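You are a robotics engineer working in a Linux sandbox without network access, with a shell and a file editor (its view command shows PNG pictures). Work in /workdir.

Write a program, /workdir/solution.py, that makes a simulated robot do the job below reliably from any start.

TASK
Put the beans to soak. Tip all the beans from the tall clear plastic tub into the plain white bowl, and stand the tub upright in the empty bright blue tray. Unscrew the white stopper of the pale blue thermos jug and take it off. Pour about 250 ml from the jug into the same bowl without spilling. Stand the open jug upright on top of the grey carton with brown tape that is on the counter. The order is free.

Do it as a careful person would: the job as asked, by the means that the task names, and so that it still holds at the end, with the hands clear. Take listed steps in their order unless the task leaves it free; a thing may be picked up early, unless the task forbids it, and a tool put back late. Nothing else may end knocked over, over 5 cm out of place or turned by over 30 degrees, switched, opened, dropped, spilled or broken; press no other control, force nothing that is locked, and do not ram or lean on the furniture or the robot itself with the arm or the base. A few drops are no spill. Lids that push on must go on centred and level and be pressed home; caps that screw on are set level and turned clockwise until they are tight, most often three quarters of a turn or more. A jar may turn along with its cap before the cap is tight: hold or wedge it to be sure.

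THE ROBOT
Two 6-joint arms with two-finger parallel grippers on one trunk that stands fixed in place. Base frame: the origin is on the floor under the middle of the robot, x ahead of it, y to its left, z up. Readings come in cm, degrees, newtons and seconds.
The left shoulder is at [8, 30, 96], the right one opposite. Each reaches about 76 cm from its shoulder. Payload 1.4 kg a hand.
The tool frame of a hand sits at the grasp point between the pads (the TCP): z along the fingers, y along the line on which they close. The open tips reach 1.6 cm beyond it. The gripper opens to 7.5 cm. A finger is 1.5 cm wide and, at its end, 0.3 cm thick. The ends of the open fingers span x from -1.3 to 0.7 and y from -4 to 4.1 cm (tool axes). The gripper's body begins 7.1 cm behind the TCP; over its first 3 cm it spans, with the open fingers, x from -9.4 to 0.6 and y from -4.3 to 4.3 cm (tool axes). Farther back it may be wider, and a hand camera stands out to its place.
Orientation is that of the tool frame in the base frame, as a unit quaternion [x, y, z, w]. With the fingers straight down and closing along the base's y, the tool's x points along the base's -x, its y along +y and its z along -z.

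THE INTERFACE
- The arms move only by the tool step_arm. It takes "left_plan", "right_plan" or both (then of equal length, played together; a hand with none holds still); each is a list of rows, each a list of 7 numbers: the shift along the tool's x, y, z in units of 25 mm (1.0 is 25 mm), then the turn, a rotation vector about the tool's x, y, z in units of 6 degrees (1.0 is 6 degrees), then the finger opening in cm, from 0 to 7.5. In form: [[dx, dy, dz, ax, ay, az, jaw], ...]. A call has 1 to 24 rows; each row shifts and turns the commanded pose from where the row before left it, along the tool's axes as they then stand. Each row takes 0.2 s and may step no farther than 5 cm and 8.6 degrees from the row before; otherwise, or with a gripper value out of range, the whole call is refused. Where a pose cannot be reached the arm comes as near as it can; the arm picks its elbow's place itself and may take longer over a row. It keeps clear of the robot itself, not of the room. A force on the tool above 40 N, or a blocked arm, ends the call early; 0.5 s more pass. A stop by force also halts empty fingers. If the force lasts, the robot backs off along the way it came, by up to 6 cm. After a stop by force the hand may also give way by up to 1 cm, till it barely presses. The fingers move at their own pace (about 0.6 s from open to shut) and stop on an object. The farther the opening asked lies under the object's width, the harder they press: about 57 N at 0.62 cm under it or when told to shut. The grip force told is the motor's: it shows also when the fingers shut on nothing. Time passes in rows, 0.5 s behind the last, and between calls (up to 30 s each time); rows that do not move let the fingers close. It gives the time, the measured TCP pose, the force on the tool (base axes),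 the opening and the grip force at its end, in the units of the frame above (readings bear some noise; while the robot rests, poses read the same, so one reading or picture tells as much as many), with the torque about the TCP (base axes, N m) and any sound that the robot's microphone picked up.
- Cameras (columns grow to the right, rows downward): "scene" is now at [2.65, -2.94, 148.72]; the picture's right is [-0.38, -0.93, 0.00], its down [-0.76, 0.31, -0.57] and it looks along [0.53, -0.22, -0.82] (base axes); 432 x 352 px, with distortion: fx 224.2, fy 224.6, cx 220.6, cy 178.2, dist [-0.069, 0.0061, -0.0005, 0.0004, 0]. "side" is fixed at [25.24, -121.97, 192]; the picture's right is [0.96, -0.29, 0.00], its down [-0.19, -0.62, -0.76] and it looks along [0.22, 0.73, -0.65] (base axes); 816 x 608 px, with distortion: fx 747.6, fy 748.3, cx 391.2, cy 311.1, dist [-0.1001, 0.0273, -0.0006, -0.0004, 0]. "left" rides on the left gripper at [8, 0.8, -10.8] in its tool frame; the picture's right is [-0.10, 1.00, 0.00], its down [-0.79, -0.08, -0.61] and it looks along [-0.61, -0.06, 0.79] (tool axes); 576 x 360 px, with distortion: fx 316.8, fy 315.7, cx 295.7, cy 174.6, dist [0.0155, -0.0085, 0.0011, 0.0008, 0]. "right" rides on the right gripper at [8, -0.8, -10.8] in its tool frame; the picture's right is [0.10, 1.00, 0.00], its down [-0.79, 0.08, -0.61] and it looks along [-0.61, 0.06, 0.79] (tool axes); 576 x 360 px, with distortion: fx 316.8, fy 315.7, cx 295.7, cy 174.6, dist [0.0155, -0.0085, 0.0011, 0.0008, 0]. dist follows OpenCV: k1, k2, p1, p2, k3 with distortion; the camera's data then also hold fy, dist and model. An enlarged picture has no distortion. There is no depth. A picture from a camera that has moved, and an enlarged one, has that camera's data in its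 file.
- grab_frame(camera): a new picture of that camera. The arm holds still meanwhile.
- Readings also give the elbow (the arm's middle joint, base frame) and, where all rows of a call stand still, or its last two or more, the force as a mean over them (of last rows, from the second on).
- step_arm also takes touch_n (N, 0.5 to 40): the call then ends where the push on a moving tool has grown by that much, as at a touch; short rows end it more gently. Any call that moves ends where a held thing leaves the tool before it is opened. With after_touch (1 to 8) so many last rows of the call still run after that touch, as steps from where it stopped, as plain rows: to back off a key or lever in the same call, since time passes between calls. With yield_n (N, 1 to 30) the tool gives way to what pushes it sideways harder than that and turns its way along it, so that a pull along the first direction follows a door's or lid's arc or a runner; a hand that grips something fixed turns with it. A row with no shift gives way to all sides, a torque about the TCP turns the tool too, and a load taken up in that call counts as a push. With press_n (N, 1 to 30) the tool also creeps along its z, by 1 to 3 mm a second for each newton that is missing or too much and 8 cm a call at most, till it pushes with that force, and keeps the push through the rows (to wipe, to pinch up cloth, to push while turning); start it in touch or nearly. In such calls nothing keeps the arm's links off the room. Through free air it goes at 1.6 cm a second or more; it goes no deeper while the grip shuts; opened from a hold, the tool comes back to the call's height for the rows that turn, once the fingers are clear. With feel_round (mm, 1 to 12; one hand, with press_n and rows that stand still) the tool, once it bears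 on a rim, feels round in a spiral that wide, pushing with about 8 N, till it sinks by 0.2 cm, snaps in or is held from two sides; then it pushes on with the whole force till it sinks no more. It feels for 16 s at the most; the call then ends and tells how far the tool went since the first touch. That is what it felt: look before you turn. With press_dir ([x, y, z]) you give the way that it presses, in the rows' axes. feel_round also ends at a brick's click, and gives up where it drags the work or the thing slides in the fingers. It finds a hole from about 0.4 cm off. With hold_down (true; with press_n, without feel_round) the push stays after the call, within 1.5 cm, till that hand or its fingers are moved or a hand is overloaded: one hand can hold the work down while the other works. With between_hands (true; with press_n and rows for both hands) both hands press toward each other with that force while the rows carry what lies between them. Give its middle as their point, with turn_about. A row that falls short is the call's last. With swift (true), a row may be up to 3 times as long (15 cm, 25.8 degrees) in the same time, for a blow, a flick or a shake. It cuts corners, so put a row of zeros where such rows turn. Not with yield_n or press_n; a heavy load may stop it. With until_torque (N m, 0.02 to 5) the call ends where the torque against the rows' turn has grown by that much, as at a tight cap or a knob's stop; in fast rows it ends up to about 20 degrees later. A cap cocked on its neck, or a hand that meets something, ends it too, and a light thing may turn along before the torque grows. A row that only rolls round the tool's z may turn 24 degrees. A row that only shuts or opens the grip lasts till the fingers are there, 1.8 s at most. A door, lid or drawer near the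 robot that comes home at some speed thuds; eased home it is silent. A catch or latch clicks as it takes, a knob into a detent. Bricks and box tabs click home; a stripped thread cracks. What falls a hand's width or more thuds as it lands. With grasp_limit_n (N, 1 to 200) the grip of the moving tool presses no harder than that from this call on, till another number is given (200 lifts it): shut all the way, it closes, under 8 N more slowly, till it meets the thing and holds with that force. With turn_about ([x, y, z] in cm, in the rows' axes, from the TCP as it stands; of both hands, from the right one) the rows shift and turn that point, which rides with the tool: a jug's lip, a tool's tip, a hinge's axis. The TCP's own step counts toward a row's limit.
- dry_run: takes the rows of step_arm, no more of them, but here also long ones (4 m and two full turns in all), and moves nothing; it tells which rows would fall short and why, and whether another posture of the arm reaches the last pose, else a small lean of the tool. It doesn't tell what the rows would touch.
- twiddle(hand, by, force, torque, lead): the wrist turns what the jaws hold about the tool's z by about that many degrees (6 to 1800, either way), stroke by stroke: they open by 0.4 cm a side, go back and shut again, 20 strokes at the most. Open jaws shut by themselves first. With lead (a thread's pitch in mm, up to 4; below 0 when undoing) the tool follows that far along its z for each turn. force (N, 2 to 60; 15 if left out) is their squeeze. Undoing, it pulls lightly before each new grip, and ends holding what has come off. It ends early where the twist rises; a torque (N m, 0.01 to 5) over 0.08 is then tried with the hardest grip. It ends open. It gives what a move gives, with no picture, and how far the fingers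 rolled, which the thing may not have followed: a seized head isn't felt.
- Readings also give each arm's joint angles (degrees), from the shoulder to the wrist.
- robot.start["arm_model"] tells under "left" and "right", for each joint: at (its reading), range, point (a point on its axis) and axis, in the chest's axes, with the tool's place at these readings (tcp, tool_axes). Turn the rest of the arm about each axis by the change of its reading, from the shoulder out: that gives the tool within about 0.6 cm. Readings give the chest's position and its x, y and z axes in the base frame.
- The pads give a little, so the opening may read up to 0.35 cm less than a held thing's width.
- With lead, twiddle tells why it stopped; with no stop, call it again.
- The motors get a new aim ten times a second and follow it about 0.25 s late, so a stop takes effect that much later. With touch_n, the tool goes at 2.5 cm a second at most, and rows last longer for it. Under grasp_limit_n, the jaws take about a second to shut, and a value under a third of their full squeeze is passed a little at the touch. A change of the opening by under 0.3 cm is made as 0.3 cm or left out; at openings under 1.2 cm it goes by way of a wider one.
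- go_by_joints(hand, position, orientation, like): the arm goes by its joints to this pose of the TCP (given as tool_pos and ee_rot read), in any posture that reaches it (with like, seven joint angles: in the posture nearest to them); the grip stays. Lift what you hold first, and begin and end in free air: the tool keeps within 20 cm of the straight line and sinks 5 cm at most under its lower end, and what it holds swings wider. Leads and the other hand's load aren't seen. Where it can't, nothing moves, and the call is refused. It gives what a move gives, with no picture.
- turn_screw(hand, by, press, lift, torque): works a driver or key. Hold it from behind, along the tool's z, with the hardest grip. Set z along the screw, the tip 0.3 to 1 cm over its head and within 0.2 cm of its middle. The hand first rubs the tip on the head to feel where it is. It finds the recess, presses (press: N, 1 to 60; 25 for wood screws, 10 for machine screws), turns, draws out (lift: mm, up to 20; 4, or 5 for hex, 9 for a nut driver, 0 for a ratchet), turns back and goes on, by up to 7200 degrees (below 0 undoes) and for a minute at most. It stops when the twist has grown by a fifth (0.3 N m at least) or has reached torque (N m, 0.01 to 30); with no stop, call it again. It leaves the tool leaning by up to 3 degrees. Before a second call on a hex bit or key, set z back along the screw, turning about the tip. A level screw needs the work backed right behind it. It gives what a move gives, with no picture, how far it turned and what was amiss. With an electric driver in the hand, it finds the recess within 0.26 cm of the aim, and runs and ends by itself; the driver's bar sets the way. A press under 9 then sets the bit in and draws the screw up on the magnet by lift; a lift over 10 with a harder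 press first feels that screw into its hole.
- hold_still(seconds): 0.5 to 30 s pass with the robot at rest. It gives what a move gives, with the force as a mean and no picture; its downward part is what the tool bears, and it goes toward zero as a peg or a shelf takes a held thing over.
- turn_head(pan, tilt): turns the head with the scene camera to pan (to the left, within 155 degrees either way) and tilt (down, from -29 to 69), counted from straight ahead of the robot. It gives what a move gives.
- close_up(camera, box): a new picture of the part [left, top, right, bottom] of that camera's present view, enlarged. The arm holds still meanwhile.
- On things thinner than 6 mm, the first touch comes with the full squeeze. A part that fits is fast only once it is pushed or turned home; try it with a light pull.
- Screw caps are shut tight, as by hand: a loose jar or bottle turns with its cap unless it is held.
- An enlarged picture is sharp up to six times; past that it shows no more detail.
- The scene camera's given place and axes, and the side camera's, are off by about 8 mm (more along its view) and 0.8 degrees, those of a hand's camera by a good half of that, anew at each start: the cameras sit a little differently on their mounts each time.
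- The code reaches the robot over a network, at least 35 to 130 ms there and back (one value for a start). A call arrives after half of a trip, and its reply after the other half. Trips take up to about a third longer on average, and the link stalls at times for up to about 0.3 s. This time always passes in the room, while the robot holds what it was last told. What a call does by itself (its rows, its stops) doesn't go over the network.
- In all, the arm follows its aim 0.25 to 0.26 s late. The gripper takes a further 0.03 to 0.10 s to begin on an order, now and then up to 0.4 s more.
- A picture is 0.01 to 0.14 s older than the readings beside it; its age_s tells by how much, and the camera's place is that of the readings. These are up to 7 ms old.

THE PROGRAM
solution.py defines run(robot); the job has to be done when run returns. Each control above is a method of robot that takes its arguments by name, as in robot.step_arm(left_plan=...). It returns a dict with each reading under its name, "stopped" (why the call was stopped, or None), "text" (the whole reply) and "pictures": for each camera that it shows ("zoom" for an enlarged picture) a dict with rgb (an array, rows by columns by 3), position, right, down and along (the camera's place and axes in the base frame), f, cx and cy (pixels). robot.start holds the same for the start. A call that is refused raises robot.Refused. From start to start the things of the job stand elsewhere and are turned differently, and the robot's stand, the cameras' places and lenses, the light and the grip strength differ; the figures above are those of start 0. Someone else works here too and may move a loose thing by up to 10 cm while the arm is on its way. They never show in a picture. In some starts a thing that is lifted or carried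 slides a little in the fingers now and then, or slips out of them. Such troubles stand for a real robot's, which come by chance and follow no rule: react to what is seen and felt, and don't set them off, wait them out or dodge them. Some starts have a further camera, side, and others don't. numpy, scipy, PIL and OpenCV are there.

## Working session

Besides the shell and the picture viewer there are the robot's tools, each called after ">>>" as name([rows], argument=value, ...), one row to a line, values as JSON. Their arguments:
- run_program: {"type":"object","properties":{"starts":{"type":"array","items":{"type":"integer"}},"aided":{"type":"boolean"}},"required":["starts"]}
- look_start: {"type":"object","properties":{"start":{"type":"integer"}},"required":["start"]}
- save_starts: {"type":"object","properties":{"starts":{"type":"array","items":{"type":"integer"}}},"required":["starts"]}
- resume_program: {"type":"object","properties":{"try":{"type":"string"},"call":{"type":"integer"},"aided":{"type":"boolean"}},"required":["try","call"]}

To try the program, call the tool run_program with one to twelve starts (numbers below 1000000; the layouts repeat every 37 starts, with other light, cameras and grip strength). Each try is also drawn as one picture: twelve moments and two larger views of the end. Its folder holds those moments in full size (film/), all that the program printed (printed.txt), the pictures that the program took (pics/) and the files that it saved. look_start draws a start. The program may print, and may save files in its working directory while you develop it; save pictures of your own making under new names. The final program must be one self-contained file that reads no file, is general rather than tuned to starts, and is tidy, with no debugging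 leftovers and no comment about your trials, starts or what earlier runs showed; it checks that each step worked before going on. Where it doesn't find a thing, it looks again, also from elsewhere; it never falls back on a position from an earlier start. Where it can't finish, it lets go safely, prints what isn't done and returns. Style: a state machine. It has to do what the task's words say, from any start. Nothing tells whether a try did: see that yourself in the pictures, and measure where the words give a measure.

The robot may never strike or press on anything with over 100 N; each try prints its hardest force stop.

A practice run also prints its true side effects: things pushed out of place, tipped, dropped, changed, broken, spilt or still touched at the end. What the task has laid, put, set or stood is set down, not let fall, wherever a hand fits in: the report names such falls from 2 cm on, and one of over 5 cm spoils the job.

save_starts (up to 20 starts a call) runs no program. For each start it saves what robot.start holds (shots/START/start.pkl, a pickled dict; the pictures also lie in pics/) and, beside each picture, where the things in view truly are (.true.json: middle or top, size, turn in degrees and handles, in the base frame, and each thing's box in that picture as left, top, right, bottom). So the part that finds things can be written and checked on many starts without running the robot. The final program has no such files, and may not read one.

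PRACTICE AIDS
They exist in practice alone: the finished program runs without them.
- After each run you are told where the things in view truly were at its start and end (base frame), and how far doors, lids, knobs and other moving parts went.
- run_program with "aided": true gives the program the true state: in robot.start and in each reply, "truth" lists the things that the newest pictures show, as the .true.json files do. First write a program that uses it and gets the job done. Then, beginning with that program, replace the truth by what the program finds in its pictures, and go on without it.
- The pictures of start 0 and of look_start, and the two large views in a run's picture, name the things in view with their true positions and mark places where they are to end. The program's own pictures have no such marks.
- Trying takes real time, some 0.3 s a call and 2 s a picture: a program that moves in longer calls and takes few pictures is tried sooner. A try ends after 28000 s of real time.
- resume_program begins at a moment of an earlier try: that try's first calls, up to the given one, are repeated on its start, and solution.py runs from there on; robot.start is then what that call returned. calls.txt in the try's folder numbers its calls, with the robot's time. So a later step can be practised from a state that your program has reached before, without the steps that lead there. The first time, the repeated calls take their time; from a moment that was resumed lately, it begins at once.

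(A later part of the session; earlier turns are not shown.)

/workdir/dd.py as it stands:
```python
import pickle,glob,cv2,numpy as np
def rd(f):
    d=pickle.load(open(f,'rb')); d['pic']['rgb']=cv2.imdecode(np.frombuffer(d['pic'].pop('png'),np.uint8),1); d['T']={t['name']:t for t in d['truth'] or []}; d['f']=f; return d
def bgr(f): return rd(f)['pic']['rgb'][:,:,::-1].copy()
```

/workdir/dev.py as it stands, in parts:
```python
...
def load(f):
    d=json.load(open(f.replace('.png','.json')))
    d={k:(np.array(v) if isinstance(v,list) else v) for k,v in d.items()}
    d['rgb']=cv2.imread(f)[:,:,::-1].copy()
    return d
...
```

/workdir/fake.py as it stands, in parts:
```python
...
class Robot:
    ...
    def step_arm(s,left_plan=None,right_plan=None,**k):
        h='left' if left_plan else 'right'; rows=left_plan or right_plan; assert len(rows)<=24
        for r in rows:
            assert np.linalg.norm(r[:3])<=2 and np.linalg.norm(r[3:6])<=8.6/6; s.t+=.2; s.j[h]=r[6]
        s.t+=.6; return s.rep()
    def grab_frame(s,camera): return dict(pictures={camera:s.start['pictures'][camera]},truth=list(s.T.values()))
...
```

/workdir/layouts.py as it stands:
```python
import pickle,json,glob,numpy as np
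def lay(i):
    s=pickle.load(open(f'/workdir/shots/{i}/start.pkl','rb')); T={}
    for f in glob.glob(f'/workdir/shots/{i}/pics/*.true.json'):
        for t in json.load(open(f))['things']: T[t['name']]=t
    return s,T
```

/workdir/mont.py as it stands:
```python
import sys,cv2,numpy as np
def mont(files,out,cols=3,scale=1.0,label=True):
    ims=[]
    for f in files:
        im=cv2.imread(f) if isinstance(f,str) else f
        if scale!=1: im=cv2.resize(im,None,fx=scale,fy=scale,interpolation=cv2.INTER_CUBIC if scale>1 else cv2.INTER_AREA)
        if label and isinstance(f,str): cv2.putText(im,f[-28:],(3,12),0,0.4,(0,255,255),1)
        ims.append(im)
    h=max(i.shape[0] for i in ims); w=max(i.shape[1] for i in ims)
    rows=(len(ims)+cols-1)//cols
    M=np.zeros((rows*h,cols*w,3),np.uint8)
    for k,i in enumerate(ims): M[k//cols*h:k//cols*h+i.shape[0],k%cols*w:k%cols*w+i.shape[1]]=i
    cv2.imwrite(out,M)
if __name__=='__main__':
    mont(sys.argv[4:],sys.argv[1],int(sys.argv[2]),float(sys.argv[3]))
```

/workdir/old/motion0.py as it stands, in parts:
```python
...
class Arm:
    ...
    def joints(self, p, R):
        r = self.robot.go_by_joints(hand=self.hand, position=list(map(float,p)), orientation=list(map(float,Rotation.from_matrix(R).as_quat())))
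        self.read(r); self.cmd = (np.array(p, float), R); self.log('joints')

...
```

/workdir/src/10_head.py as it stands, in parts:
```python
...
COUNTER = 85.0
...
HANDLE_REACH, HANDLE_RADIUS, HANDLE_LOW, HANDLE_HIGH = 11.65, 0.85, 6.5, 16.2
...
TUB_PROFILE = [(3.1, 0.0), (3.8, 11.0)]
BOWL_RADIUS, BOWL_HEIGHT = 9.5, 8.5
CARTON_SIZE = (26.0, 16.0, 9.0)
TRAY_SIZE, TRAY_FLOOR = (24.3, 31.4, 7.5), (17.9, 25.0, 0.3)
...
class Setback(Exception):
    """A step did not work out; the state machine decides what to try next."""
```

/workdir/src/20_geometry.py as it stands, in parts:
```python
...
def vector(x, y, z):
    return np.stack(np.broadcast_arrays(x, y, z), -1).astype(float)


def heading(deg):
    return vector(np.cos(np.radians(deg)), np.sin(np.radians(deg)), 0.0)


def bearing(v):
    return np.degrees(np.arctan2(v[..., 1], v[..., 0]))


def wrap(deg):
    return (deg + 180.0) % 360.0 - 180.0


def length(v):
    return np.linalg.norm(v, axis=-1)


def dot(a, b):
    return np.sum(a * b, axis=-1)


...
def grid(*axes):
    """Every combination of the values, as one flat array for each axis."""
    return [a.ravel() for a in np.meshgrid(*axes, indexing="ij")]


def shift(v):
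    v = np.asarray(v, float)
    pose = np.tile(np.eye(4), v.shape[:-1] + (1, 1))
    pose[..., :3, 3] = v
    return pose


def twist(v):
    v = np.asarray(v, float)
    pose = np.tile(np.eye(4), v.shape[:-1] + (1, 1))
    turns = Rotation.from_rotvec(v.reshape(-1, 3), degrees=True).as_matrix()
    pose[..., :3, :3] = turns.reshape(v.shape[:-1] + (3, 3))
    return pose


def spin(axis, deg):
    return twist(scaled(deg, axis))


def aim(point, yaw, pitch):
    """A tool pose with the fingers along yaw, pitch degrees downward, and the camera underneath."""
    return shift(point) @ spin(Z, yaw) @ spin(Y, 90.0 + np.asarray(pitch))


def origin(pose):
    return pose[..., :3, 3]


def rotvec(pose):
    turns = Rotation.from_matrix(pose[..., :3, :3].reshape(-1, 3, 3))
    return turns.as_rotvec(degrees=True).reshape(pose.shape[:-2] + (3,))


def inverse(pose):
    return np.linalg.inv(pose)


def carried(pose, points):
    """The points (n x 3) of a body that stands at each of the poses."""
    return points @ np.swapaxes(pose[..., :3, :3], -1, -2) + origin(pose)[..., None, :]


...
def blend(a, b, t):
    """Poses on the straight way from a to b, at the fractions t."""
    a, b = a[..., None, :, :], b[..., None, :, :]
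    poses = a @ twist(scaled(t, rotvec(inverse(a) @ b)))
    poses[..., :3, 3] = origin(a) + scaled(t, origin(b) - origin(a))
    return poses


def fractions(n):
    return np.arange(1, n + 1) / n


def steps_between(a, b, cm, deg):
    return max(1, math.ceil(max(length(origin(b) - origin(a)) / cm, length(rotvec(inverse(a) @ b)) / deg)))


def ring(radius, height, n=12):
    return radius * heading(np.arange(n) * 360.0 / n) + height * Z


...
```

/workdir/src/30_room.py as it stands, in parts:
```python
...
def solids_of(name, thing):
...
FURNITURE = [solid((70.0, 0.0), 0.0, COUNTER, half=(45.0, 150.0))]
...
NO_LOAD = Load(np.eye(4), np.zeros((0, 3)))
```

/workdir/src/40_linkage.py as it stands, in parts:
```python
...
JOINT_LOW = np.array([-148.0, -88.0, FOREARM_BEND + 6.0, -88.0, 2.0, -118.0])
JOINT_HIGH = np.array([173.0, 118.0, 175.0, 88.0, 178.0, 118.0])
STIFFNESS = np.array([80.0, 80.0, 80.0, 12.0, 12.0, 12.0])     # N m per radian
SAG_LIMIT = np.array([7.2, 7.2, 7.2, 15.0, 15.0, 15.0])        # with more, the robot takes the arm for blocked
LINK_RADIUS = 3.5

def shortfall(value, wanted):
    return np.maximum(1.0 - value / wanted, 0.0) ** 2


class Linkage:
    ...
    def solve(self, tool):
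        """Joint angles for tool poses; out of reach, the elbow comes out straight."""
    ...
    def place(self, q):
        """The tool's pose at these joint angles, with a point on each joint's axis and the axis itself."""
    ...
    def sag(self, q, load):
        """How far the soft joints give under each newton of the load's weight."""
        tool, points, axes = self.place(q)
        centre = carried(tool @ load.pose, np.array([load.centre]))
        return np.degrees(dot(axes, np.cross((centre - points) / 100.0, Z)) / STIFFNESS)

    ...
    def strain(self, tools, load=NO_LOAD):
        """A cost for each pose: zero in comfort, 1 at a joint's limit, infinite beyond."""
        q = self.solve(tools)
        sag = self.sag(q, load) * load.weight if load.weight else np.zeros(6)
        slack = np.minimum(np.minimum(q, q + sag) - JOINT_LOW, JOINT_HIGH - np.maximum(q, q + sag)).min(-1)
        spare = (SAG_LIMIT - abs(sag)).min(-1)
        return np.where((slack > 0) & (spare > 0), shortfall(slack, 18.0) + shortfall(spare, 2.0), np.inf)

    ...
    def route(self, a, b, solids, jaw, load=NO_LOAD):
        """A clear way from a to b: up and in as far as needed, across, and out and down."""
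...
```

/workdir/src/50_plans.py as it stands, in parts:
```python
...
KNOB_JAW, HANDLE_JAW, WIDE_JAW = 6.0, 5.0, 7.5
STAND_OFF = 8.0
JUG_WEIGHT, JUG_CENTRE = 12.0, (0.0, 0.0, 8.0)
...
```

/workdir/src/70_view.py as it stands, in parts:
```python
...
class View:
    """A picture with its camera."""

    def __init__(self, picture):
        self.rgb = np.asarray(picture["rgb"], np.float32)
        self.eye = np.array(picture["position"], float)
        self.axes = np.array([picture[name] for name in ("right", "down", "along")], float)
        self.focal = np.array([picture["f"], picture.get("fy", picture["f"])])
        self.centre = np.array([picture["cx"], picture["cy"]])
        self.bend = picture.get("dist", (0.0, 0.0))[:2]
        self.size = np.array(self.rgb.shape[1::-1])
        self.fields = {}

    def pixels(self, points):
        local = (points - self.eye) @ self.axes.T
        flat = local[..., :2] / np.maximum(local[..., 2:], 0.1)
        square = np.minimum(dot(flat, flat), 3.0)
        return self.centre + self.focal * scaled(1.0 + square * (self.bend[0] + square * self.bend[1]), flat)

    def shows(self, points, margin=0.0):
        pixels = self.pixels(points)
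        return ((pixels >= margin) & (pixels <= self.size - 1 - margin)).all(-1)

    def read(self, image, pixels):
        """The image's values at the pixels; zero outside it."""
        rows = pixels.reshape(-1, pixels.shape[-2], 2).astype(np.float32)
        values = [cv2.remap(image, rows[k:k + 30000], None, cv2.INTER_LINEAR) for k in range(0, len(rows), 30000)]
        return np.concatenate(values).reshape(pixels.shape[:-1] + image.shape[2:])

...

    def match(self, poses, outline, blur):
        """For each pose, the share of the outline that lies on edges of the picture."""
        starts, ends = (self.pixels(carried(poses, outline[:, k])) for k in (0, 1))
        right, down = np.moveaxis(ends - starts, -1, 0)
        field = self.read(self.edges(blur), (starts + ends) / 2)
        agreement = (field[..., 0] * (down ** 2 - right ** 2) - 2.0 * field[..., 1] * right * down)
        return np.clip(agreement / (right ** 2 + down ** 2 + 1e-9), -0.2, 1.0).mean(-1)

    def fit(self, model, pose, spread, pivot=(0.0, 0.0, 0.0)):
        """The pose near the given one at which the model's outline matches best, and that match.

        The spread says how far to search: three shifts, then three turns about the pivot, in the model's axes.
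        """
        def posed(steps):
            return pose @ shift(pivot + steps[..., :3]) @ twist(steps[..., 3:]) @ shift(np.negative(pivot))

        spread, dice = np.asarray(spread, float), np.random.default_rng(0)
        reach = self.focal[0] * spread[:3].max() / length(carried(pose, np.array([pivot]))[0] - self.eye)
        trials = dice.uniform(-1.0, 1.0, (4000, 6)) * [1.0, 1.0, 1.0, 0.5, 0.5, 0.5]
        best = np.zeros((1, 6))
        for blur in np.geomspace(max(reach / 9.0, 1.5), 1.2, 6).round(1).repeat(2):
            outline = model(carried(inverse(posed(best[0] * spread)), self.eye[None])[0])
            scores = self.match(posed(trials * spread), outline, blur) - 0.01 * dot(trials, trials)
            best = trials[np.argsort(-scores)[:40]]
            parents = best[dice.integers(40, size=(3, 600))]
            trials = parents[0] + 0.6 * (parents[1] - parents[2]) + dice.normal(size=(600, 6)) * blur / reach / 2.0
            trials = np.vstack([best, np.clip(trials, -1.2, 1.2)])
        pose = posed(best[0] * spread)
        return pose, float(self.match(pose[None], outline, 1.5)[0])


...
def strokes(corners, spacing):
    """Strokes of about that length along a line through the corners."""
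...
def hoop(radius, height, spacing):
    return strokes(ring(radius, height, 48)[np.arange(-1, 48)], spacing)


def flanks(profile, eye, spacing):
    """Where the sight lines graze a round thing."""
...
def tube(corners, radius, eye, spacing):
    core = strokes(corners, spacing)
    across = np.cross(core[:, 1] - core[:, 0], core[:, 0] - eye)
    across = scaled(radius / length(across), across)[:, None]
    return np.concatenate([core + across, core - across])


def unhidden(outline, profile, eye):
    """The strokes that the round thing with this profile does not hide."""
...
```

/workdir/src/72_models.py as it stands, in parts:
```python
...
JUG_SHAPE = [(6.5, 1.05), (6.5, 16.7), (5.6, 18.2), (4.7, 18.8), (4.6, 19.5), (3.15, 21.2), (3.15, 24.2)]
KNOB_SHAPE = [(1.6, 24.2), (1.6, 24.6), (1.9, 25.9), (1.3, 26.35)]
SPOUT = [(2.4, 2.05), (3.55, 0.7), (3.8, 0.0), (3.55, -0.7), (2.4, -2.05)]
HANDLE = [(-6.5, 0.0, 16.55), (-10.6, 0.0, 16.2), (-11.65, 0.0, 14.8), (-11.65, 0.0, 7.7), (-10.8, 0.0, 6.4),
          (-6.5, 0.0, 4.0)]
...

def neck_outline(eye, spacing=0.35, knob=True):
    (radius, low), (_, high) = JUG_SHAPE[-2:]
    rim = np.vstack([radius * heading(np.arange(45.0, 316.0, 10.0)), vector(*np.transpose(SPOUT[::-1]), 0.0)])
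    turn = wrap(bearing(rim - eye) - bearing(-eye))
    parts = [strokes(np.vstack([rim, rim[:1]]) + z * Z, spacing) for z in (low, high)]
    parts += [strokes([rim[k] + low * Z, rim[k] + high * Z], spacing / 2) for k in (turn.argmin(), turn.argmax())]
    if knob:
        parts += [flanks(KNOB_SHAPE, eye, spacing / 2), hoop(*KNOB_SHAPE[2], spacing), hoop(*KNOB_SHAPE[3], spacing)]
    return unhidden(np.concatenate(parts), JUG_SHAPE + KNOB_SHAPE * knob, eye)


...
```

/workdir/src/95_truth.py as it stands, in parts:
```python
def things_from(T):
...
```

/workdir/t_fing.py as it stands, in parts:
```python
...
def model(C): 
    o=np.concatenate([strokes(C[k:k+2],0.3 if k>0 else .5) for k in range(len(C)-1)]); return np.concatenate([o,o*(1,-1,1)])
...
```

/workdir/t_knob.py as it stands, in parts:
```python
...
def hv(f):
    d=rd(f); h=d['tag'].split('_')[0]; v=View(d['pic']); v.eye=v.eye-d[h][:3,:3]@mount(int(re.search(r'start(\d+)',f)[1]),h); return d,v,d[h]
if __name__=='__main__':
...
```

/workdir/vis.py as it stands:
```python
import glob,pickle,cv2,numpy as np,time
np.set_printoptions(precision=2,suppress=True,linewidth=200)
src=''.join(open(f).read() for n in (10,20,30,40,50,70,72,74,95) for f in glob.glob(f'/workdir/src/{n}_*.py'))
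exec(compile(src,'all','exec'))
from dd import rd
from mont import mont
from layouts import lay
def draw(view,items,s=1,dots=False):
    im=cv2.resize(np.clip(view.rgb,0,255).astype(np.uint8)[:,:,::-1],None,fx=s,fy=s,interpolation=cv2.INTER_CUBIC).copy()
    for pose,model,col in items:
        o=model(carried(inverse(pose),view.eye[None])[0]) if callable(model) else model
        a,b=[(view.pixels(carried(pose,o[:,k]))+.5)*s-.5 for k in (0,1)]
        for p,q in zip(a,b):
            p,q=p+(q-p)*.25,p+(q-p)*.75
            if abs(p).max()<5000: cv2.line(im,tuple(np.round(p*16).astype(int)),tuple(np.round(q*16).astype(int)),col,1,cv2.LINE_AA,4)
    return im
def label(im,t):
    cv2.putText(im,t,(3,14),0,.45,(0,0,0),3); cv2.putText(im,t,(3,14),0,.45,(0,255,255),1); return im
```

View /tmp/m.png

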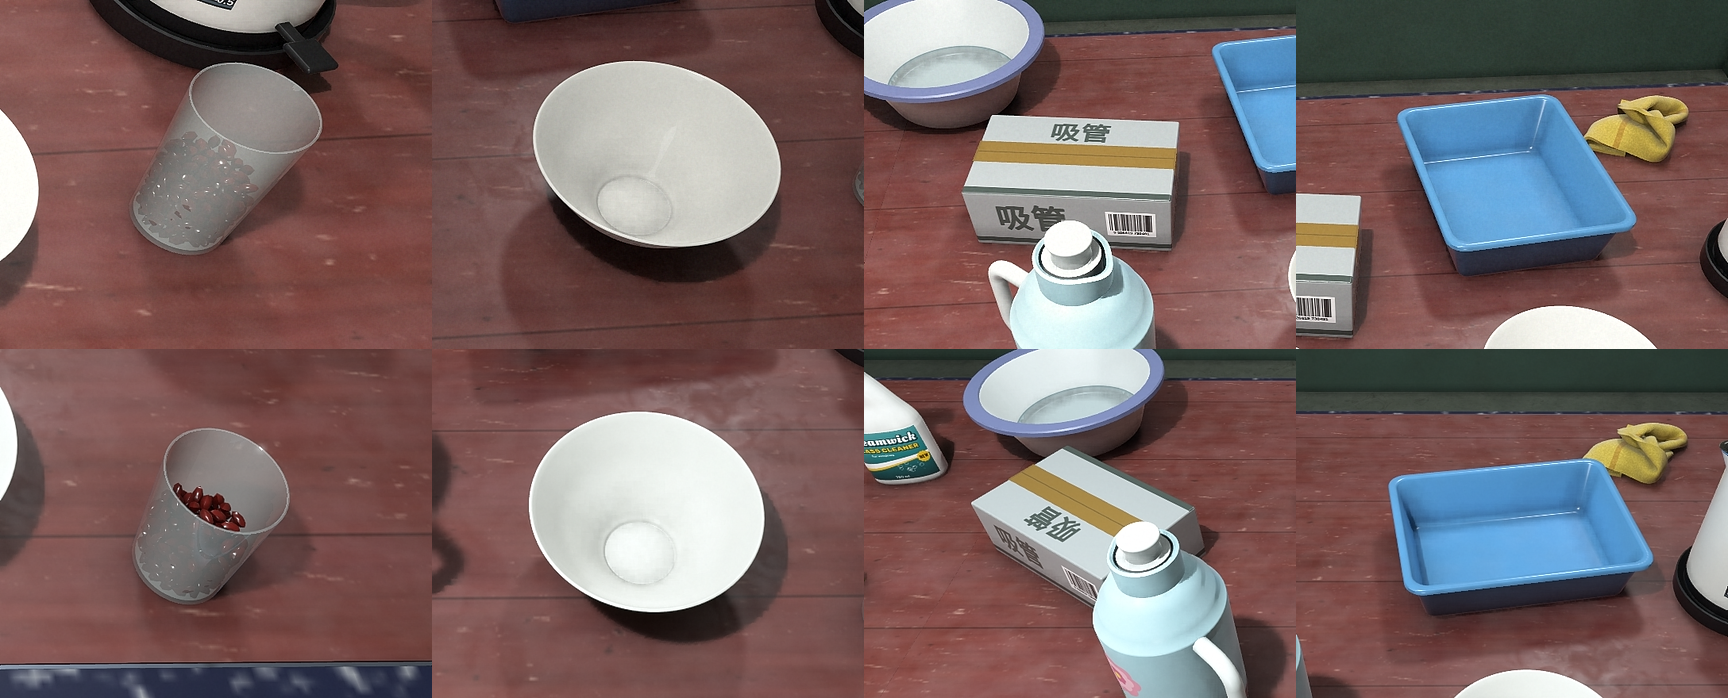

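```bash
cd /workdir && cat >> src/72_models.py <<'EOF'
def tub_outline(eye):
    foot = unhidden(hoop(*TUB_PROFILE[0], 0.6), TUB_PROFILE, eye)
    return np.concatenate([flanks(TUB_PROFILE, eye, 0.4), hoop(*TUB_PROFILE[-1], 0.5), foot])


def bowl_outline(eye):
    return hoop(BOWL_RADIUS, BOWL_HEIGHT, 0.6)


def corners(size, height):
    return vector([1.0, -1.0, -1.0, 1.0, 1.0], [1.0, 1.0, -1.0, -1.0, 1.0], 0.0) * size / 2 + height * Z


def carton_outline(eye):
    top, foot = corners(CARTON_SIZE, CARTON_SIZE[2]), corners(CARTON_SIZE, 0.0)
    lines = [top] + [[top[0] * (1, 0, 1) + side * TAPE_WIDTH * Y, top[1] * (1, 0, 1) + side * TAPE_WIDTH * Y]
                     for side in (-0.5, 0.5)]
    for k in range(4):
        middle = (foot[k] + foot[k + 1]) / 2
        if dot(eye - middle, middle) > 0:
            lines.append([top[k], foot[k], foot[k + 1], top[k + 1]])
    return np.concatenate([strokes(line, 1.2) for line in lines])


def tray_outline(eye):
    rim = corners(TRAY_SIZE, TRAY_SIZE[2] - 0.4)
    return np.concatenate([strokes([0.92 * a + 0.08 * b, 0.08 * a + 0.92 * b], 1.0) for a, b in zip(rim, rim[1:])])


@dataclass
class Look:
    """How a thing looks: its outline, and where it has which colour (a round thing with x towards the eye)."""
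    outline: callable
    patches: dict
    middle: float
    reach: float
    least_match: float
    boxy: bool = False


LOOKS = {
    "jug": Look(jug_outline, {"pale blue": vector(*grid([5.0], [-4.0, 0.0, 4.0], [4.0, 9.0, 14.0, 18.0]))},
                13.0, 19.0, 0.4),
    "bowl": Look(bowl_outline, {"white": ring(7.8, BOWL_HEIGHT)}, 7.0, 12.0, 0.5),
    "tray": Look(tray_outline, {"bright blue": vector(*grid([-10.0, 0.0, 10.0], [-14.0, -5.0, 5.0, 14.0], [7.5]))},
                 5.0, 23.0, 0.4, True),
    "carton": Look(carton_outline, {"tape": vector(np.linspace(-11.0, 11.0, 9), 0.0, 9.0),
                                    "light grey": vector(*grid([-10.0, -6.0, 6.0, 10.0], [-5.0, 5.0], [9.0]))},
                   6.0, 20.0, 0.35, True),
    "tub": Look(tub_outline, {"milky": vector(*grid([2.5], [-1.7, 0.0, 1.7], [2.0, 6.0, 10.0]))}, 5.5, 10.0, 0.45),
}

# log(blue / red), log(green / red) and log(brightness), and how far each may be off
COLOURS = {
    "pale blue": ((0.16, 0.13, 5.1), (0.1, 0.09, 0.5)),
    "white": ((0.0, 0.0, 5.5), (0.09, 0.08, 0.25)),
    "bright blue": ((0.78, 0.49, 5.0), (0.25, 0.18, 0.6)),
    "tape": ((-0.75, -0.19, 4.9), (0.22, 0.1, 0.4)),
    "light grey": ((0.02, 0.03, 5.35), (0.09, 0.08, 0.35)),
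    "milky": ((-0.05, -0.04, 4.85), (0.12, 0.1, 0.3)),
    "counter": ((-0.43, -0.41, 4.5), (0.2, 0.18, 0.7)),
}


def likeness(view, colour):
    """How much each pixel is like the colour, from 0 to 1."""
    red, green, blue = np.moveaxis(np.log(cv2.GaussianBlur(view.rgb, (0, 0), 0.8) + 5.0), -1, 0)
    tones = np.dstack([blue - red, green - red, (red + green + blue) / 3.0])
    middle, spread = COLOURS[colour]
    return np.exp(-0.5 * length((tones - middle) / spread) ** 2).astype(np.float32)


def candidates(view, name, places):
    """Poses at the places where the wide picture looks most like the thing, the best first."""
    look = LOOKS[name]
    if look.boxy:
        poses = (shift(places[:, None]) @ spin(Z, np.arange(0.0, 180.0, 10.0))).reshape(-1, 4, 4)
    else:
        poses = shift(places) @ spin(Z, bearing(view.eye - places))
    scores = np.mean([view.read(likeness(view, colour), view.pixels(carried(poses, points))).mean(-1)
                      for colour, points in look.patches.items()], 0)
    keep = np.argsort(-scores)[:2500]
    poses, scores = poses[keep], scores[keep]
    eye = vector(0.0 if look.boxy else 50.0, 0.0, view.eye[2] - COUNTER)
    scores *= 0.15 + view.match(poses, look.outline(eye), 2.0)
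    for _ in range(3):
        if scores.max() > 0.08:
            best = poses[np.argmax(scores)]
            scores[length(origin(poses) - origin(best)) < 8.0] = 0.0
            yield best


EOF
sed -i 's/^CARTON_SIZE = (26.0, 16.0, 9.0)/CARTON_SIZE, TAPE_WIDTH = (26.0, 16.0, 9.0), 4.8/' src/10_head.py
cat > t_wide.py <<'EOF'
from vis import *
places=vector(*grid(np.arange(30,101,1.5),np.arange(-90,75,1.5),[COUNTER]))
E={}
t0=time.time()
for i in range(40):
    s,T=lay(i); v=View(s['pictures']['scene']); th=things_from(T)
    for n in LOOKS:
        c=list(candidates(v,n,places)); d=[length(origin(p)-th[n].at) for p in c]
        k=int(np.argmin(d)) if d else -1
        if k!=0 or d[0]>3.5: print(i,n,np.round(d,1),[origin(p)[:2] for p in c])
        if k>=0: E.setdefault(n,[]).append([d[k],abs((bearing(c[k][:3,0])-th[n].yaw+90)%180-90),len(c)])
for n,e in E.items(): print(n,np.mean(e,0),np.max(e,0))
print((time.time()-t0)/40)
EOF
python t_wide.py
```

```text
17 jug [ 3.8 11.4 19.2] [array([55.5, 15. ]), array([63., 18.]), array([72. , 16.5])]
17 carton [ 6.1  3.9 16.5] [array([84. , 13.5]), array([75., 12.]), array([94.5, 15. ])]
18 jug [ 4.7 14.2 23.6] [array([43.5, 16.5]), array([52.5, 19.5]), array([61.5, 22.5])]
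18 tray [ 4.1  6.6 13.1] [array([85.5, -7.5]), array([75., -6.]), array([94.5, -7.5])]
18 carton [ 5.7  3.1 14.1] [array([72. , 31.5]), array([66. , 25.5]), array([78. , 37.5])]
18 tub [ 3.6 12.1 85.3] [array([ 45. , -25.5]), array([ 52.5, -30. ]), array([69. , 55.5])]
20 tray [ 4.8  5.9 13.7] [array([84.,  6.]), array([73.5,  6. ]), array([93. ,  4.5])]
20 carton [ 3.7  5.7 12.7] [array([78., 33.]), array([69. , 34.5]), array([87., 33.])]
21 jug [55.2] [array([94.5, 73.5])]
29 tub [ 4.8 40.5 48.6] [array([ 43.5, -45. ]), array([ 79.5, -48. ]), array([ 87. , -52.5])]
31 carton [ 8.6  4.3 17.4] [array([76.5, 22.5]), array([75. , 31.5]), array([76.5, 13.5])]
35 tub [ 6.  15.9  2.8] [array([ 60. , -31.5]), array([ 70.5, -30. ]), array([ 52.5, -27. ])]
jug [ 2.85 55.21  2.77] [55.23 89.45  3.  ]
bowl [ 1.33 46.15  3.  ] [ 2.77 87.71  3.  ]
tray [1.76 1.87 3.  ] [4.77 5.   3.  ]
carton [1.76 2.15 3.  ] [4.28 5.   3.  ]
tub [ 1.48 51.7   3.  ] [ 4.8  85.01  3.  ]
0.6235074102878571
```

```bash
cd /workdir && python - <<'EOF'
from vis import *
ims=[]
for i in (21,35,18,31):
    s,T=lay(i); v=View(s['pictures']['scene']); th=things_from(T); print(i,th['jug'].at,s['left_tool_pos'],s['right_tool_pos'])
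    ims.append(draw(v,[(t.pose,LOOKS[n].outline,(0,255,0)) for n,t in th.items()]))
mont(ims,'/tmp/m.png',4)
print(sorted([(tuple(np.round(lay(i)[0]['left_tool_pos'][:2]).astype(int).tolist())) for i in range(37)]))
print(sorted([(tuple(np.round(lay(i)[0]['right_tool_pos'][:2]).astype(int).tolist())) for i in range(37)]))
EOF
```

```text
21 [44.23 50.62 85.  ] [39.8, 30.09, 88.52] [39.41, -29.99, 88.43]
35 [46.77 35.16 85.  ] [38.6, 22.16, 88.85] [39.71, -30.0, 88.51]
18 [39.4  14.15 85.  ] [39.76, 30.08, 88.48] [49.73, -30.06, 87.72]
31 [41.66 19.57 85.  ] [49.69, 30.22, 88.33] [26.59, -46.71, 88.47]
[(24, 46), (29, 38), (30, 30), (31, 30), (31, 30), (31, 30), (31, 30), (31, 30), (31, 30), (31, 30), (31, 30), (31, 30), (38, 41), (38, 41), (38, 41), (38, 41), (38, 41), (38, 41), (38, 41), (39, 22), (40, 30), (40, 30), (40, 30), (40, 30), (40, 30), (40, 30), (40, 30), (40, 30), (40, 30), (40, 30), (40, 30), (40, 30), (40, 30), (40, 30), (50, 30), (50, 30), (50, 30)]
[(16, -55), (20, -62), (21, -52), (23, -60), (24, -60), (24, -50), (24, -50), (24, -49), (24, -46), (24, -46), (24, -46), (24, -46), (25, -49), (26, -48), (27, -59), (27, -58), (27, -47), (29, -57), (29, -57), (30, -30), (31, -55), (31, -30), (31, -30), (31, -30), (32, -55), (32, -54), (33, -54), (33, -53), (34, -52), (35, -50), (38, -41), (38, -41), (39, -30), (40, -30), (40, -30), (50, -30), (50, -30)]
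```

View /tmp/m.png

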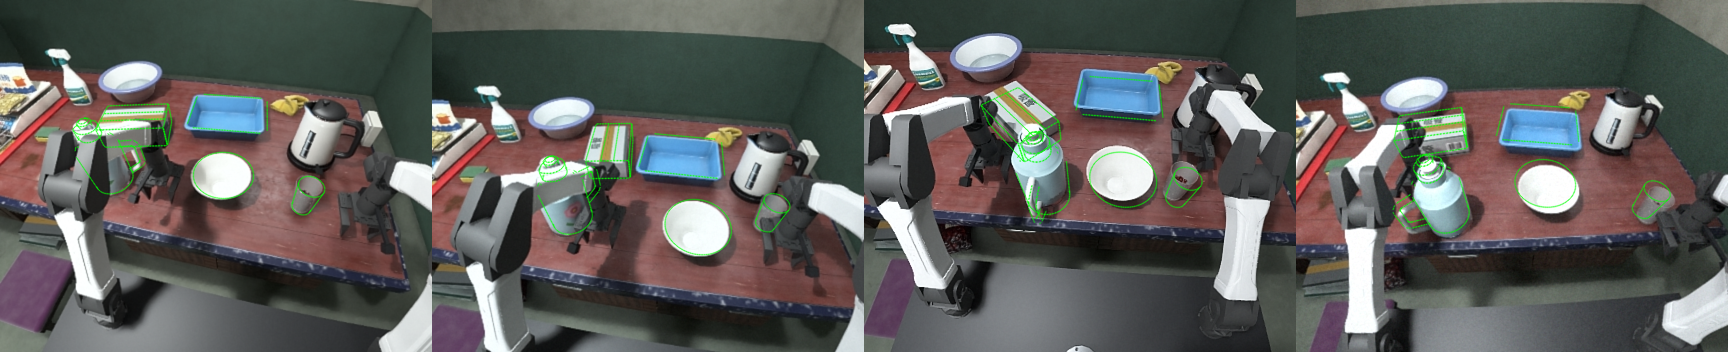

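```bash
cd /workdir && grep -n -B3 -A2 "NOTE" runs/011_start1/log.txt | cut -c1-330 | head -16; python - <<'EOF'
from vis import *
a=rd('runs/011_start0/data/002_survey.pkl')['pic']; b=rd('runs/011_start0/data/004_zoom_bowl.pkl')['pic']
for k in a:
    if k!='rgb': print(k,a[k],b.get(k))
EOF
```

```text
30-[33.0] r n3 at [ 42.32   6.59 112.06] err [0.39 0.25 1.06] [ 0.9 -2.4  0.2] lag [ 0.   1.1 -0.2  2.2 -0.1  1. ] W 0.0 op 3.6 F [-2.3, -1.4, 1.3]
31-[36.4] r n14 at [ 42.96   6.8  111.79] err [ 1.24  0.38 -1.71] [-1.2 -2.7 -0.7] lag [-0.2 -0.2 -2.   2.7 -2.2  2.4] W 0.0 op 3.6 F [-6.7, -2.3, -8.9]
32-[37.2] r n1 at [ 42.53   6.68 111.68] err [0.81 0.26 0.63] [ 0.1 -3.7 -0.9] lag [-0.2  1.   0.5  1.3 -2.   1.4] W 0.0 op 3.6 F [4.8, 2.4, 6.7]
33:     NOTE [('right hand out of reach, approached as far as the arm can', "row 1 (row 1: the arm can't take that pose from this posture; short by 0.0 cm and 4.0 degrees)")]
34-[38.6] r n3 at [ 42.49   6.72 111.76] err [0.77 0.3  0.71] [ 0.3 -3.9 -0.6] lag [-0.2  1.   0.5  1.4 -1.7  1.5] W 0.0 op 6.01 F [-1.5, -0.7, -1.6]
35-[42.0] r n14 at [ 42.13   6.48 111.13] err [0.12 0.35 0.08] [ 1.4 -4.5 -0.7] lag [-0.8  2.8 -6.9 10.9 -3.   3.1] W 0.0 op 6.01 F [-1.2, -6.6, -4.3]
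--
91-[145.9] r n3 at [ 42.93   6.03 111.44] err [ 0.92 -0.1  -0.53] [ 1.2 -3.4 -3.1] lag [ 1.   3.9 -7.8 11.1 -7.7  4.4] W 0.0 op 3.38 F [0.4, -7.6, -0.6]
92-[149.3] r n14 at [ 42.07   8.05 111.72] err [ 0.35  1.63 -2.75] [-0.  -1.2  1. ] lag [-0.7  3.2 -9.5 11.1 -4.9  4.3] W 0.0 op 3.38 F [-6.2, -2.7, -11.4]
93-[150.1] r n1 at [ 41.73   7.96 111.66] err [ 0.01  1.54 -0.41] [ 1.1 -1.9  1. ] lag [-0.7  3.2 -5.1  8.4 -4.5  3.6] W 0.0 op 3.38 F [6.5, 3.0, 3.8]
94:     NOTE [('right hand out of reach, approached as far as the arm can', "row 1 (row 1: the arm can't take that pose from this posture; short by 0.0 cm and 7.0 degrees)")]
95-[151.9] r n3 at [ 41.83   7.95 111.64] err [ 0.11  1.53 -0.43] [ 1.  -2.5  1. ] lag [-0.7  3.2 -5.1  8.3 -4.8  4.2] W 0.0 op 6.01 F [0.4, -0.5, -0.5]
96-[155.3] r n14 at [ 42.89   6.57 111.54] err [ 0.88  0.44 -0.53] [ 3.1 -8.9 -2.5] lag [ -0.1   6.6 -17.4  27.5 -10.   10.7] W 0.0 op 6.01 F [0.5, -8.4, -2.3]
position [  2.65  -2.94 148.72] [  2.65  -2.94 148.72]
right [-0.38 -0.93  0.  ] [-0.38 -0.93  0.  ]
down [-0.76  0.31 -0.57] [-0.76  0.31 -0.57]
along [ 0.53 -0.22 -0.82] [ 0.53 -0.22 -0.82]
f 224.2 969.5
cx 220.6 84.9
cy 178.2 302.2
fy 224.6 None
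dist [-0.07  0.01 -0.    0.    0.  ] None
model radial None
age_s 0.045 0.037
```

```bash
cd /workdir && python - <<'EOF'
s=open('src/70_view.py').read()
s=s.replace('''    def __init__(self, picture):
        self.rgb = np.asarray(picture["rgb"], np.float32)
        self.eye = np.array(picture["position"], float)
        self.axes = np.array([picture[name] for name in ("right", "down", "along")], float)
''','''    def __init__(self, picture, mount=np.eye(4)):
        self.rgb = np.asarray(picture["rgb"], np.float32)
        self.pose = shift(picture["position"])
        self.pose[:3, :3] = np.transpose([picture[name] for name in ("right", "down", "along")])
        self.pose = self.pose @ mount
        self.eye = origin(self.pose)
''').replace("(points - self.eye) @ self.axes.T","(points - self.eye) @ self.pose[:3, :3]")
s=s.replace('''    def match(self, poses, outline, blur):''','''    def eye_of(self, pose):
        """Where the camera is in the frame of a thing at that pose."""
        return carried(inverse(pose), self.eye[None])[0]

    def match(self, poses, outline, blur):''').replace("model(carried(inverse(posed(best[0] * spread)), self.eye[None])[0])","model(self.eye_of(posed(best[0] * spread)))")
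open('src/70_view.py','w').write(s)
s=open('src/72_models.py').read()
a=s.index('def neck_outline'); b=s.index('def tub_outline')
s=s[:a]+'''def neck_outline(eye, spacing):
    (radius, low), (_, high) = JUG_SHAPE[-2:]
    rim = np.vstack([radius * heading(np.arange(45.0, 316.0, 10.0)), vector(*np.transpose(SPOUT[::-1]), 0.0)])
    turn = wrap(bearing(rim - eye) - bearing(-eye))
    parts = [strokes(np.vstack([rim, rim[:1]]) + z * Z, spacing) for z in (low, high)]
    parts += [strokes([rim[k] + low * Z, rim[k] + high * Z], spacing / 2) for k in (turn.argmin(), turn.argmax())]
    parts += [flanks(KNOB_SHAPE, eye, spacing / 2), hoop(*KNOB_SHAPE[2], spacing), hoop(*KNOB_SHAPE[3], spacing)]
    return unhidden(np.concatenate(parts), JUG_SHAPE + KNOB_SHAPE, eye)


def top_outline(eye):
    return np.concatenate([neck_outline(eye, 0.35), unhidden(flanks(JUG_SHAPE[1:-1], eye, 0.5), JUG_SHAPE, eye)])


def handle_outline(eye):
    parts = [tube(HANDLE, HANDLE_RADIUS, eye, 0.4), flanks(JUG_SHAPE[:2], eye, 0.6)]
    return unhidden(np.concatenate(parts), JUG_SHAPE, eye)


def body_outline(eye):
    parts = [flanks(JUG_SHAPE[:-1], eye, 0.8), hoop(*JUG_SHAPE[0], 0.8)]
    return np.concatenate([unhidden(np.concatenate(parts), JUG_SHAPE, eye), neck_outline(eye, 0.8)])


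def jug_outline(eye):
    return np.concatenate([body_outline(eye), unhidden(tube(HANDLE, HANDLE_RADIUS, eye, 0.8), JUG_SHAPE, eye)])


'''+s[b:]
open('src/72_models.py','w').write(s)
s=open('src/40_linkage.py').read()
s=s.replace("SAG_LIMIT = np.array([7.2, 7.2, 7.2, 15.0, 15.0, 15.0])        # with more, the robot takes the arm for blocked\n","")
s=s.replace('''        spare = (SAG_LIMIT - abs(sag)).min(-1)
        return np.where((slack > 0) & (spare > 0), shortfall(slack, 18.0) + shortfall(spare, 2.0), np.inf)''','''        return np.where(slack > 0, shortfall(slack, 18.0), np.inf)''')
open('src/40_linkage.py','w').write(s)
EOF
sed -i 's/v.eye=v.eye-d\[h\]/v.eye-=d[h]/' t_knob.py
cat > src/74_eyes.py <<'EOF'
class Eyes:
    """Finds things with the head camera, and steers the hands by their own cameras."""

    def __init__(self, robot):
        self.robot = robot
        self.mounts = {camera: np.eye(4) for camera in ("scene", "left", "right")}
        self.wide = View(robot.start["pictures"]["scene"])
        self.floor_plan = None

    def take(self, camera):
        return View(self.robot.grab_frame(camera=camera)["pictures"][camera], self.mounts[camera])

    def remount(self, camera, view, correction):
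        """From now on, move the camera as the correction moves this view."""
        self.mounts[camera] = self.mounts[camera] @ inverse(view.pose) @ correction @ view.pose

    def calibrate(self, arm):
        """Find how a hand's camera sits on its mount, from the open fingers that it sees."""
        view = View(self.robot.start["pictures"][arm.hand])
        seen, match = view.fit(fingers_outline, arm.pose, (1.2, 1.2, 1.2, 0.0, 0.0, 0.0))
        if match > 0.35:
            self.remount(arm.hand, view, arm.pose @ inverse(seen))

    def level(self, feet):
        """Correct the head camera by the feet of things that all stand on the counter; gives the correction."""
        eye, along = self.wide.eye, self.wide.pose[:3, 2]
        doubt = np.array([0.014, 0.014, 0.9])
        slopes = doubt * vector(feet[:, 1] - eye[1], eye[0] - feet[:, 0], along[2])
        fix = doubt * np.linalg.solve(slopes.T @ slopes + 0.4 ** 2 * np.eye(3), slopes.T @ (COUNTER - feet[:, 2]))
        correction = shift(eye + fix[2] * along) @ twist(np.degrees([fix[0], fix[1], 0.0])) @ shift(-eye)
        self.remount("scene", self.wide, correction)
        self.glance()
        return correction

    def glance(self):
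        self.wide = self.take("scene")

    def face(self, point):
        way = point - self.wide.eye
        self.robot.turn_head(pan=float(bearing(way)), tilt=min(math.degrees(math.atan2(-way[2], length(way[:2]))), 65.0))
        self.glance()

    def close_up(self, point, reach):
        """An enlarged picture of what lies within that reach of the point."""
        if not self.wide.shows(point, 0.8 * reach * self.wide.focal[0] / length(point - self.wide.eye)):
            self.face(point)
        rim = point + reach * np.vstack([self.wide.pose[:3, :2].T, -self.wide.pose[:3, :2].T])
        pixels = np.clip(self.wide.pixels(rim), 0, self.wide.size - 1)
        reply = self.robot.close_up(camera="scene", box=[int(v) for v in (*pixels.min(0), *pixels.max(0))])
        return View(reply["pictures"]["zoom"], self.mounts["scene"])

    def inspect(self, name, pose, spread, turned=True):
        """The pose of a thing that is near the given one, from a close look; None if it isn't there."""
        look = LOOKS[name]
        pivot = look.middle * Z
        view = self.close_up(carried(pose, pivot[None])[0], look.reach)
        if not turned:
            pose = view.fit(body_outline, pose, spread, pivot)[0] @ spin(Z, np.arange(0.0, 360.0, 4.0))
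            outlines = [jug_outline(view.eye_of(p)) for p in pose]
            pose = pose[np.argmax([(view.match(p[None], o, 2.0)[0] - 0.25) * len(o) for p, o in zip(pose, outlines)])]
        pose, match = view.fit(look.outline, pose, spread, pivot)
        return pose if match > look.least_match else None

    def find(self, name, places):
        """The pose of a thing that stands near one of the places in the last wide picture, or None."""
        for guess in candidates(self.wide, name, places):
            pose = self.inspect(name, guess, (4.0, 4.0, 3.0, 2.0, 2.0, 8.0), name != "jug")
            if pose is not None:
                return pose
        return None

    def search(self, name, places):
        """Find a thing; look again, and with the head turned, if it isn't seen at once."""
        for offset in (None, 0.0, 35.0, -35.0):
            if offset is not None:
                self.face(places.mean(0) + offset * Y)
            pose = self.find(name, places)
            if pose is not None:
                return pose
        raise Setback(f"the {name} is not to be seen")

    def chart(self, things):
        """Note where the counter is bare, or covered only by the known things."""
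        mask = (likeness(self.wide, "counter") > 0.1).astype(np.uint8)
        for name, thing in things.items():
            for x, y, low, high, radius, hx, hy, yaw in solids_of(name, thing):
                box = carried(shift((x, y, 0.0)) @ spin(Z, math.degrees(yaw)), corners((2 * hx, 2 * hy, 0.0), 0.0))
                points = box[:, None] + np.vstack([ring(radius + 1.5, low), ring(radius + 1.5, high)])
                cv2.fillConvexPoly(mask, cv2.convexHull(self.wide.pixels(points.reshape(-1, 3)).astype(np.int32)), 1)
        self.floor_plan = self.wide, cv2.medianBlur(mask, 5).astype(np.float32)

    def bare(self, places, radius):
        view, mask = self.floor_plan
        probes = places[:, None] + np.vstack([ring(radius, 0.0), ring(radius / 2, 0.0, 5)])
        return view.read(mask, view.pixels(probes)).min(-1) > 0.5

    def sight(self, arm, outline, pose, pivot, reach):
        """The pose at which the hand's camera sees a part that is expected at the given pose, or None."""
        view = self.take(arm.hand)
        view.eye -= arm.bias
        seen, match = view.fit(outline, pose, (reach, reach, reach, 7.0, 7.0, 6.0), pivot)
        return seen if match > 0.27 else None


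EOF
cat > src/60_arm.py <<'EOF'
# ---------------------------------------------------------------- driving an arm

class Arm(Linkage):
    """Drives one arm, with poses as the head camera sees them.

    The bias is what the arm reads beyond that. Its joints are soft, so the command leads the goal by the
    load's sag and by a trim. Under the jug that lead is so long that step_arm takes the arm for blocked and
    lets it sink, so heavy loads go by short joint moves.
    """

    def __init__(self, robot, hand):
        super().__init__(hand)
        self.robot = robot
        self.bias = np.zeros(3)
        self.read(robot.start)
        self.command = self.goal = self.pose
        self.trim = np.zeros(6)
        self.load = NO_LOAD
        self.jaw = WIDE_JAW
        self.home = aim((15.0, 62.0 * self.side, 112.0), 72.0 * self.side, 30.0)

    def read(self, reply):
        self.pose = shift(reply[f"{self.hand}_tool_pos"] - self.bias)
        self.pose[:3, :3] = Rotation.from_quat(reply[f"{self.hand}_ee_rot"]).as_matrix()
        self.opening = reply[f"{self.hand}_opening"]
        if reply.get("stopped"):
            self.command = self.goal = self.pose
            raise Setback(f"the {self.hand} arm was {reply['stopped']}")

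    @property
    def held(self):
        """The pose of what the hand holds."""
        return self.pose @ self.load.pose

    @property
    def parked(self):
        return length(origin(self.goal) - origin(self.home)) < 1.0

    def correct(self, offset):
        """Take note that the hand is truly that far from where it was thought to be."""
        self.bias, self.root = self.bias - offset, self.root + offset
        self.pose, self.goal, self.command = shift(offset) @ np.stack([self.pose, self.goal, self.command])

    def lead(self, goals, share):
        """The joint angles to command for the goals, bearing that share of the load's weight."""
        q = self.solve(goals)
        return np.clip(q + self.load.weight * share * self.sag(q, self.load) + self.trim, JOINT_LOW, JOINT_HIGH)

    def hop(self, goal, share=1.0):
        """A short move by the joints. It also sets the command anew, which rows can only shift."""
        q = self.lead(goal, share)
        command = self.place(q)[0]
        try:
            reply = self.robot.go_by_joints(hand=self.hand, position=(origin(command) + self.bias).tolist(),
                                            orientation=Rotation.from_matrix(command[:3, :3]).as_quat().tolist(),
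                                            like=np.insert(q, 2, 0.0).tolist())
        except self.robot.Refused as refusal:
            raise Setback(f"the {self.hand} arm cannot go there: {refusal}") from None
        self.command, self.goal = command, goal
        self.read(reply)

    def play(self, rows, **options):
        for first in range(0, len(rows), 24):
            self.read(self.robot.step_arm(**{f"{self.hand}_plan": rows[first:first + 24]}, **options))

    def follow(self, goals):
        """Go through the goals, one a row or one a hop."""
        if self.load.weight > HEAVY:
            for goal in goals:
                self.hop(goal)
            return
        rows = []
        for target in self.place(self.lead(np.asarray(goals), 1.0))[0]:
            for pose in blend(self.command, target, fractions(steps_between(self.command, target, 4.8, 8.4))):
                step = inverse(self.command) @ pose
                rows.append([float(v) for v in (*origin(step) / 2.5, *rotvec(step) / 6.0, self.jaw)])
                self.command = pose
        self.goal = goals[-1]
        self.play(rows)

    def glide(self, goal, cm=1.5, deg=4.0):
        self.follow(blend(self.goal, goal, fractions(steps_between(self.goal, goal, cm, deg))))

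    def travel(self, goal, solids):
        path = self.route(self.goal, goal, solids + FURNITURE, self.jaw, self.load)
        self.follow(path if 0.0 < self.load.weight <= HEAVY else path[::-2][::-1])

    def settle(self, within=0.3, tries=3):
        """Trim the command until the tool rests at its goal."""
        for attempt in range(tries):
            miss = inverse(self.pose) @ self.goal
            if length(origin(miss)) < within and length(rotvec(miss)) < 5.0 * within:
                return
            if length(origin(miss)) < 3.0 or attempt:
                self.trim = np.clip(self.trim + 0.8 * (self.solve(self.goal) - self.solve(self.pose)), -2.5, 2.5)
            self.hop(self.goal)

    def relax(self, times=1):
        """Stop pushing against what the hand holds or touches."""
        self.trim = np.zeros(6)
        for _ in range(times):
            self.hop(self.pose)

    def set_jaw(self, jaw, squeeze=200):
        self.jaw = jaw
        self.play([[0.0] * 6 + [jaw]] * 3, grasp_limit_n=squeeze)

    def lift(self, load, rise):
        """Take up a heavy load and raise it. Its weight is found from how far the arm stays behind."""
        self.load = load
        goal = shift(rise * Z) @ self.goal
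        for pose, share in zip(blend(self.goal, goal, fractions(5)), fractions(5)):
            self.hop(pose, share)
        give = np.radians(self.sag(self.solve(goal), load)) ** 2 @ STIFFNESS * 100.0
        for _ in range(5):
            wanted, reached = carried(np.stack([goal, self.pose]) @ load.pose, np.array([load.centre]))[:, 0, 2]
            if abs(wanted - reached) < 0.6:
                break
            load.weight = float(np.clip(load.weight + 0.8 * (wanted - reached) / give, 5.0, 15.0))
            self.hop(goal)

    def land(self, goal):
        """Lower the load on to what is under the goal, and take the hand's push and pull off it."""
        self.glide(shift(1.5 * Z) @ goal, 2.0)
        self.settle(0.5, 2)
        if self.load.weight > HEAVY:
            for share in 1.0 - fractions(10):
                self.hop(shift(1.5 * share * Z) @ goal, share)
        else:
            for depth in (0.5, 1.3, 2.1, 2.9, 3.7):
                self.glide(shift(-depth * Z) @ goal, 0.4)
                if origin(self.pose)[2] - origin(self.goal)[2] > 1.2:
                    break
        self.load = replace(self.load, weight=0.0)
        self.relax(2)

    def release(self, jaw):
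        self.load = NO_LOAD
        self.set_jaw(jaw)


EOF
sed -i 's/^STAND_OFF = 8.0/STAND_OFF = 9.0\nHEAVY = 4.0/' src/50_plans.py; cat fake.py | head -60
```

```text
"""kinematic stand-in robot for catching plain bugs"""
import sys,os,numpy as np,pickle
from layouts import lay
os.makedirs('/tmp/fk',exist_ok=True); os.chdir('/tmp/fk')
exec(open('/workdir/solution.py').read())
class Robot:
    class Refused(Exception): pass
    def __init__(s,i):
        s.start,s.T=lay(i); s.t=0; s.p={}
        for h in('left','right'):
            T=shift(s.start[h+'_tool_pos']); T[:3,:3]=Rotation.from_quat(s.start[h+'_ee_rot']).as_matrix(); s.p[h]=T
        s.j={'left':7.5,'right':7.5}
    def rep(s):
        r=dict(t=s.t,stopped=None,truth=list(s.T.values()))
        for h,T in s.p.items():
            a=getattr(JOB[0],h); T=a.goal
            r.update({h+'_tool_pos':origin(T).tolist(),h+'_ee_rot':Rotation.from_matrix(T[:3,:3]).as_quat().tolist(),h+'_opening':s.j[h],h+'_wrist_force':[0,0,0]})
        return r
    def step_arm(s,left_plan=None,right_plan=None,**k):
        h='left' if left_plan else 'right'; rows=left_plan or right_plan; assert len(rows)<=24
        for r in rows:
            assert np.linalg.norm(r[:3])<=2 and np.linalg.norm(r[3:6])<=8.6/6; s.t+=.2; s.j[h]=r[6]
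        s.t+=.6; return s.rep()
    def grab_frame(s,camera): return dict(pictures={camera:s.start['pictures'][camera]},truth=list(s.T.values()))
    def close_up(s,camera,box): return s.grab_frame(camera)
r=Robot(int(sys.argv[1])); run(r); print(r.t)
```

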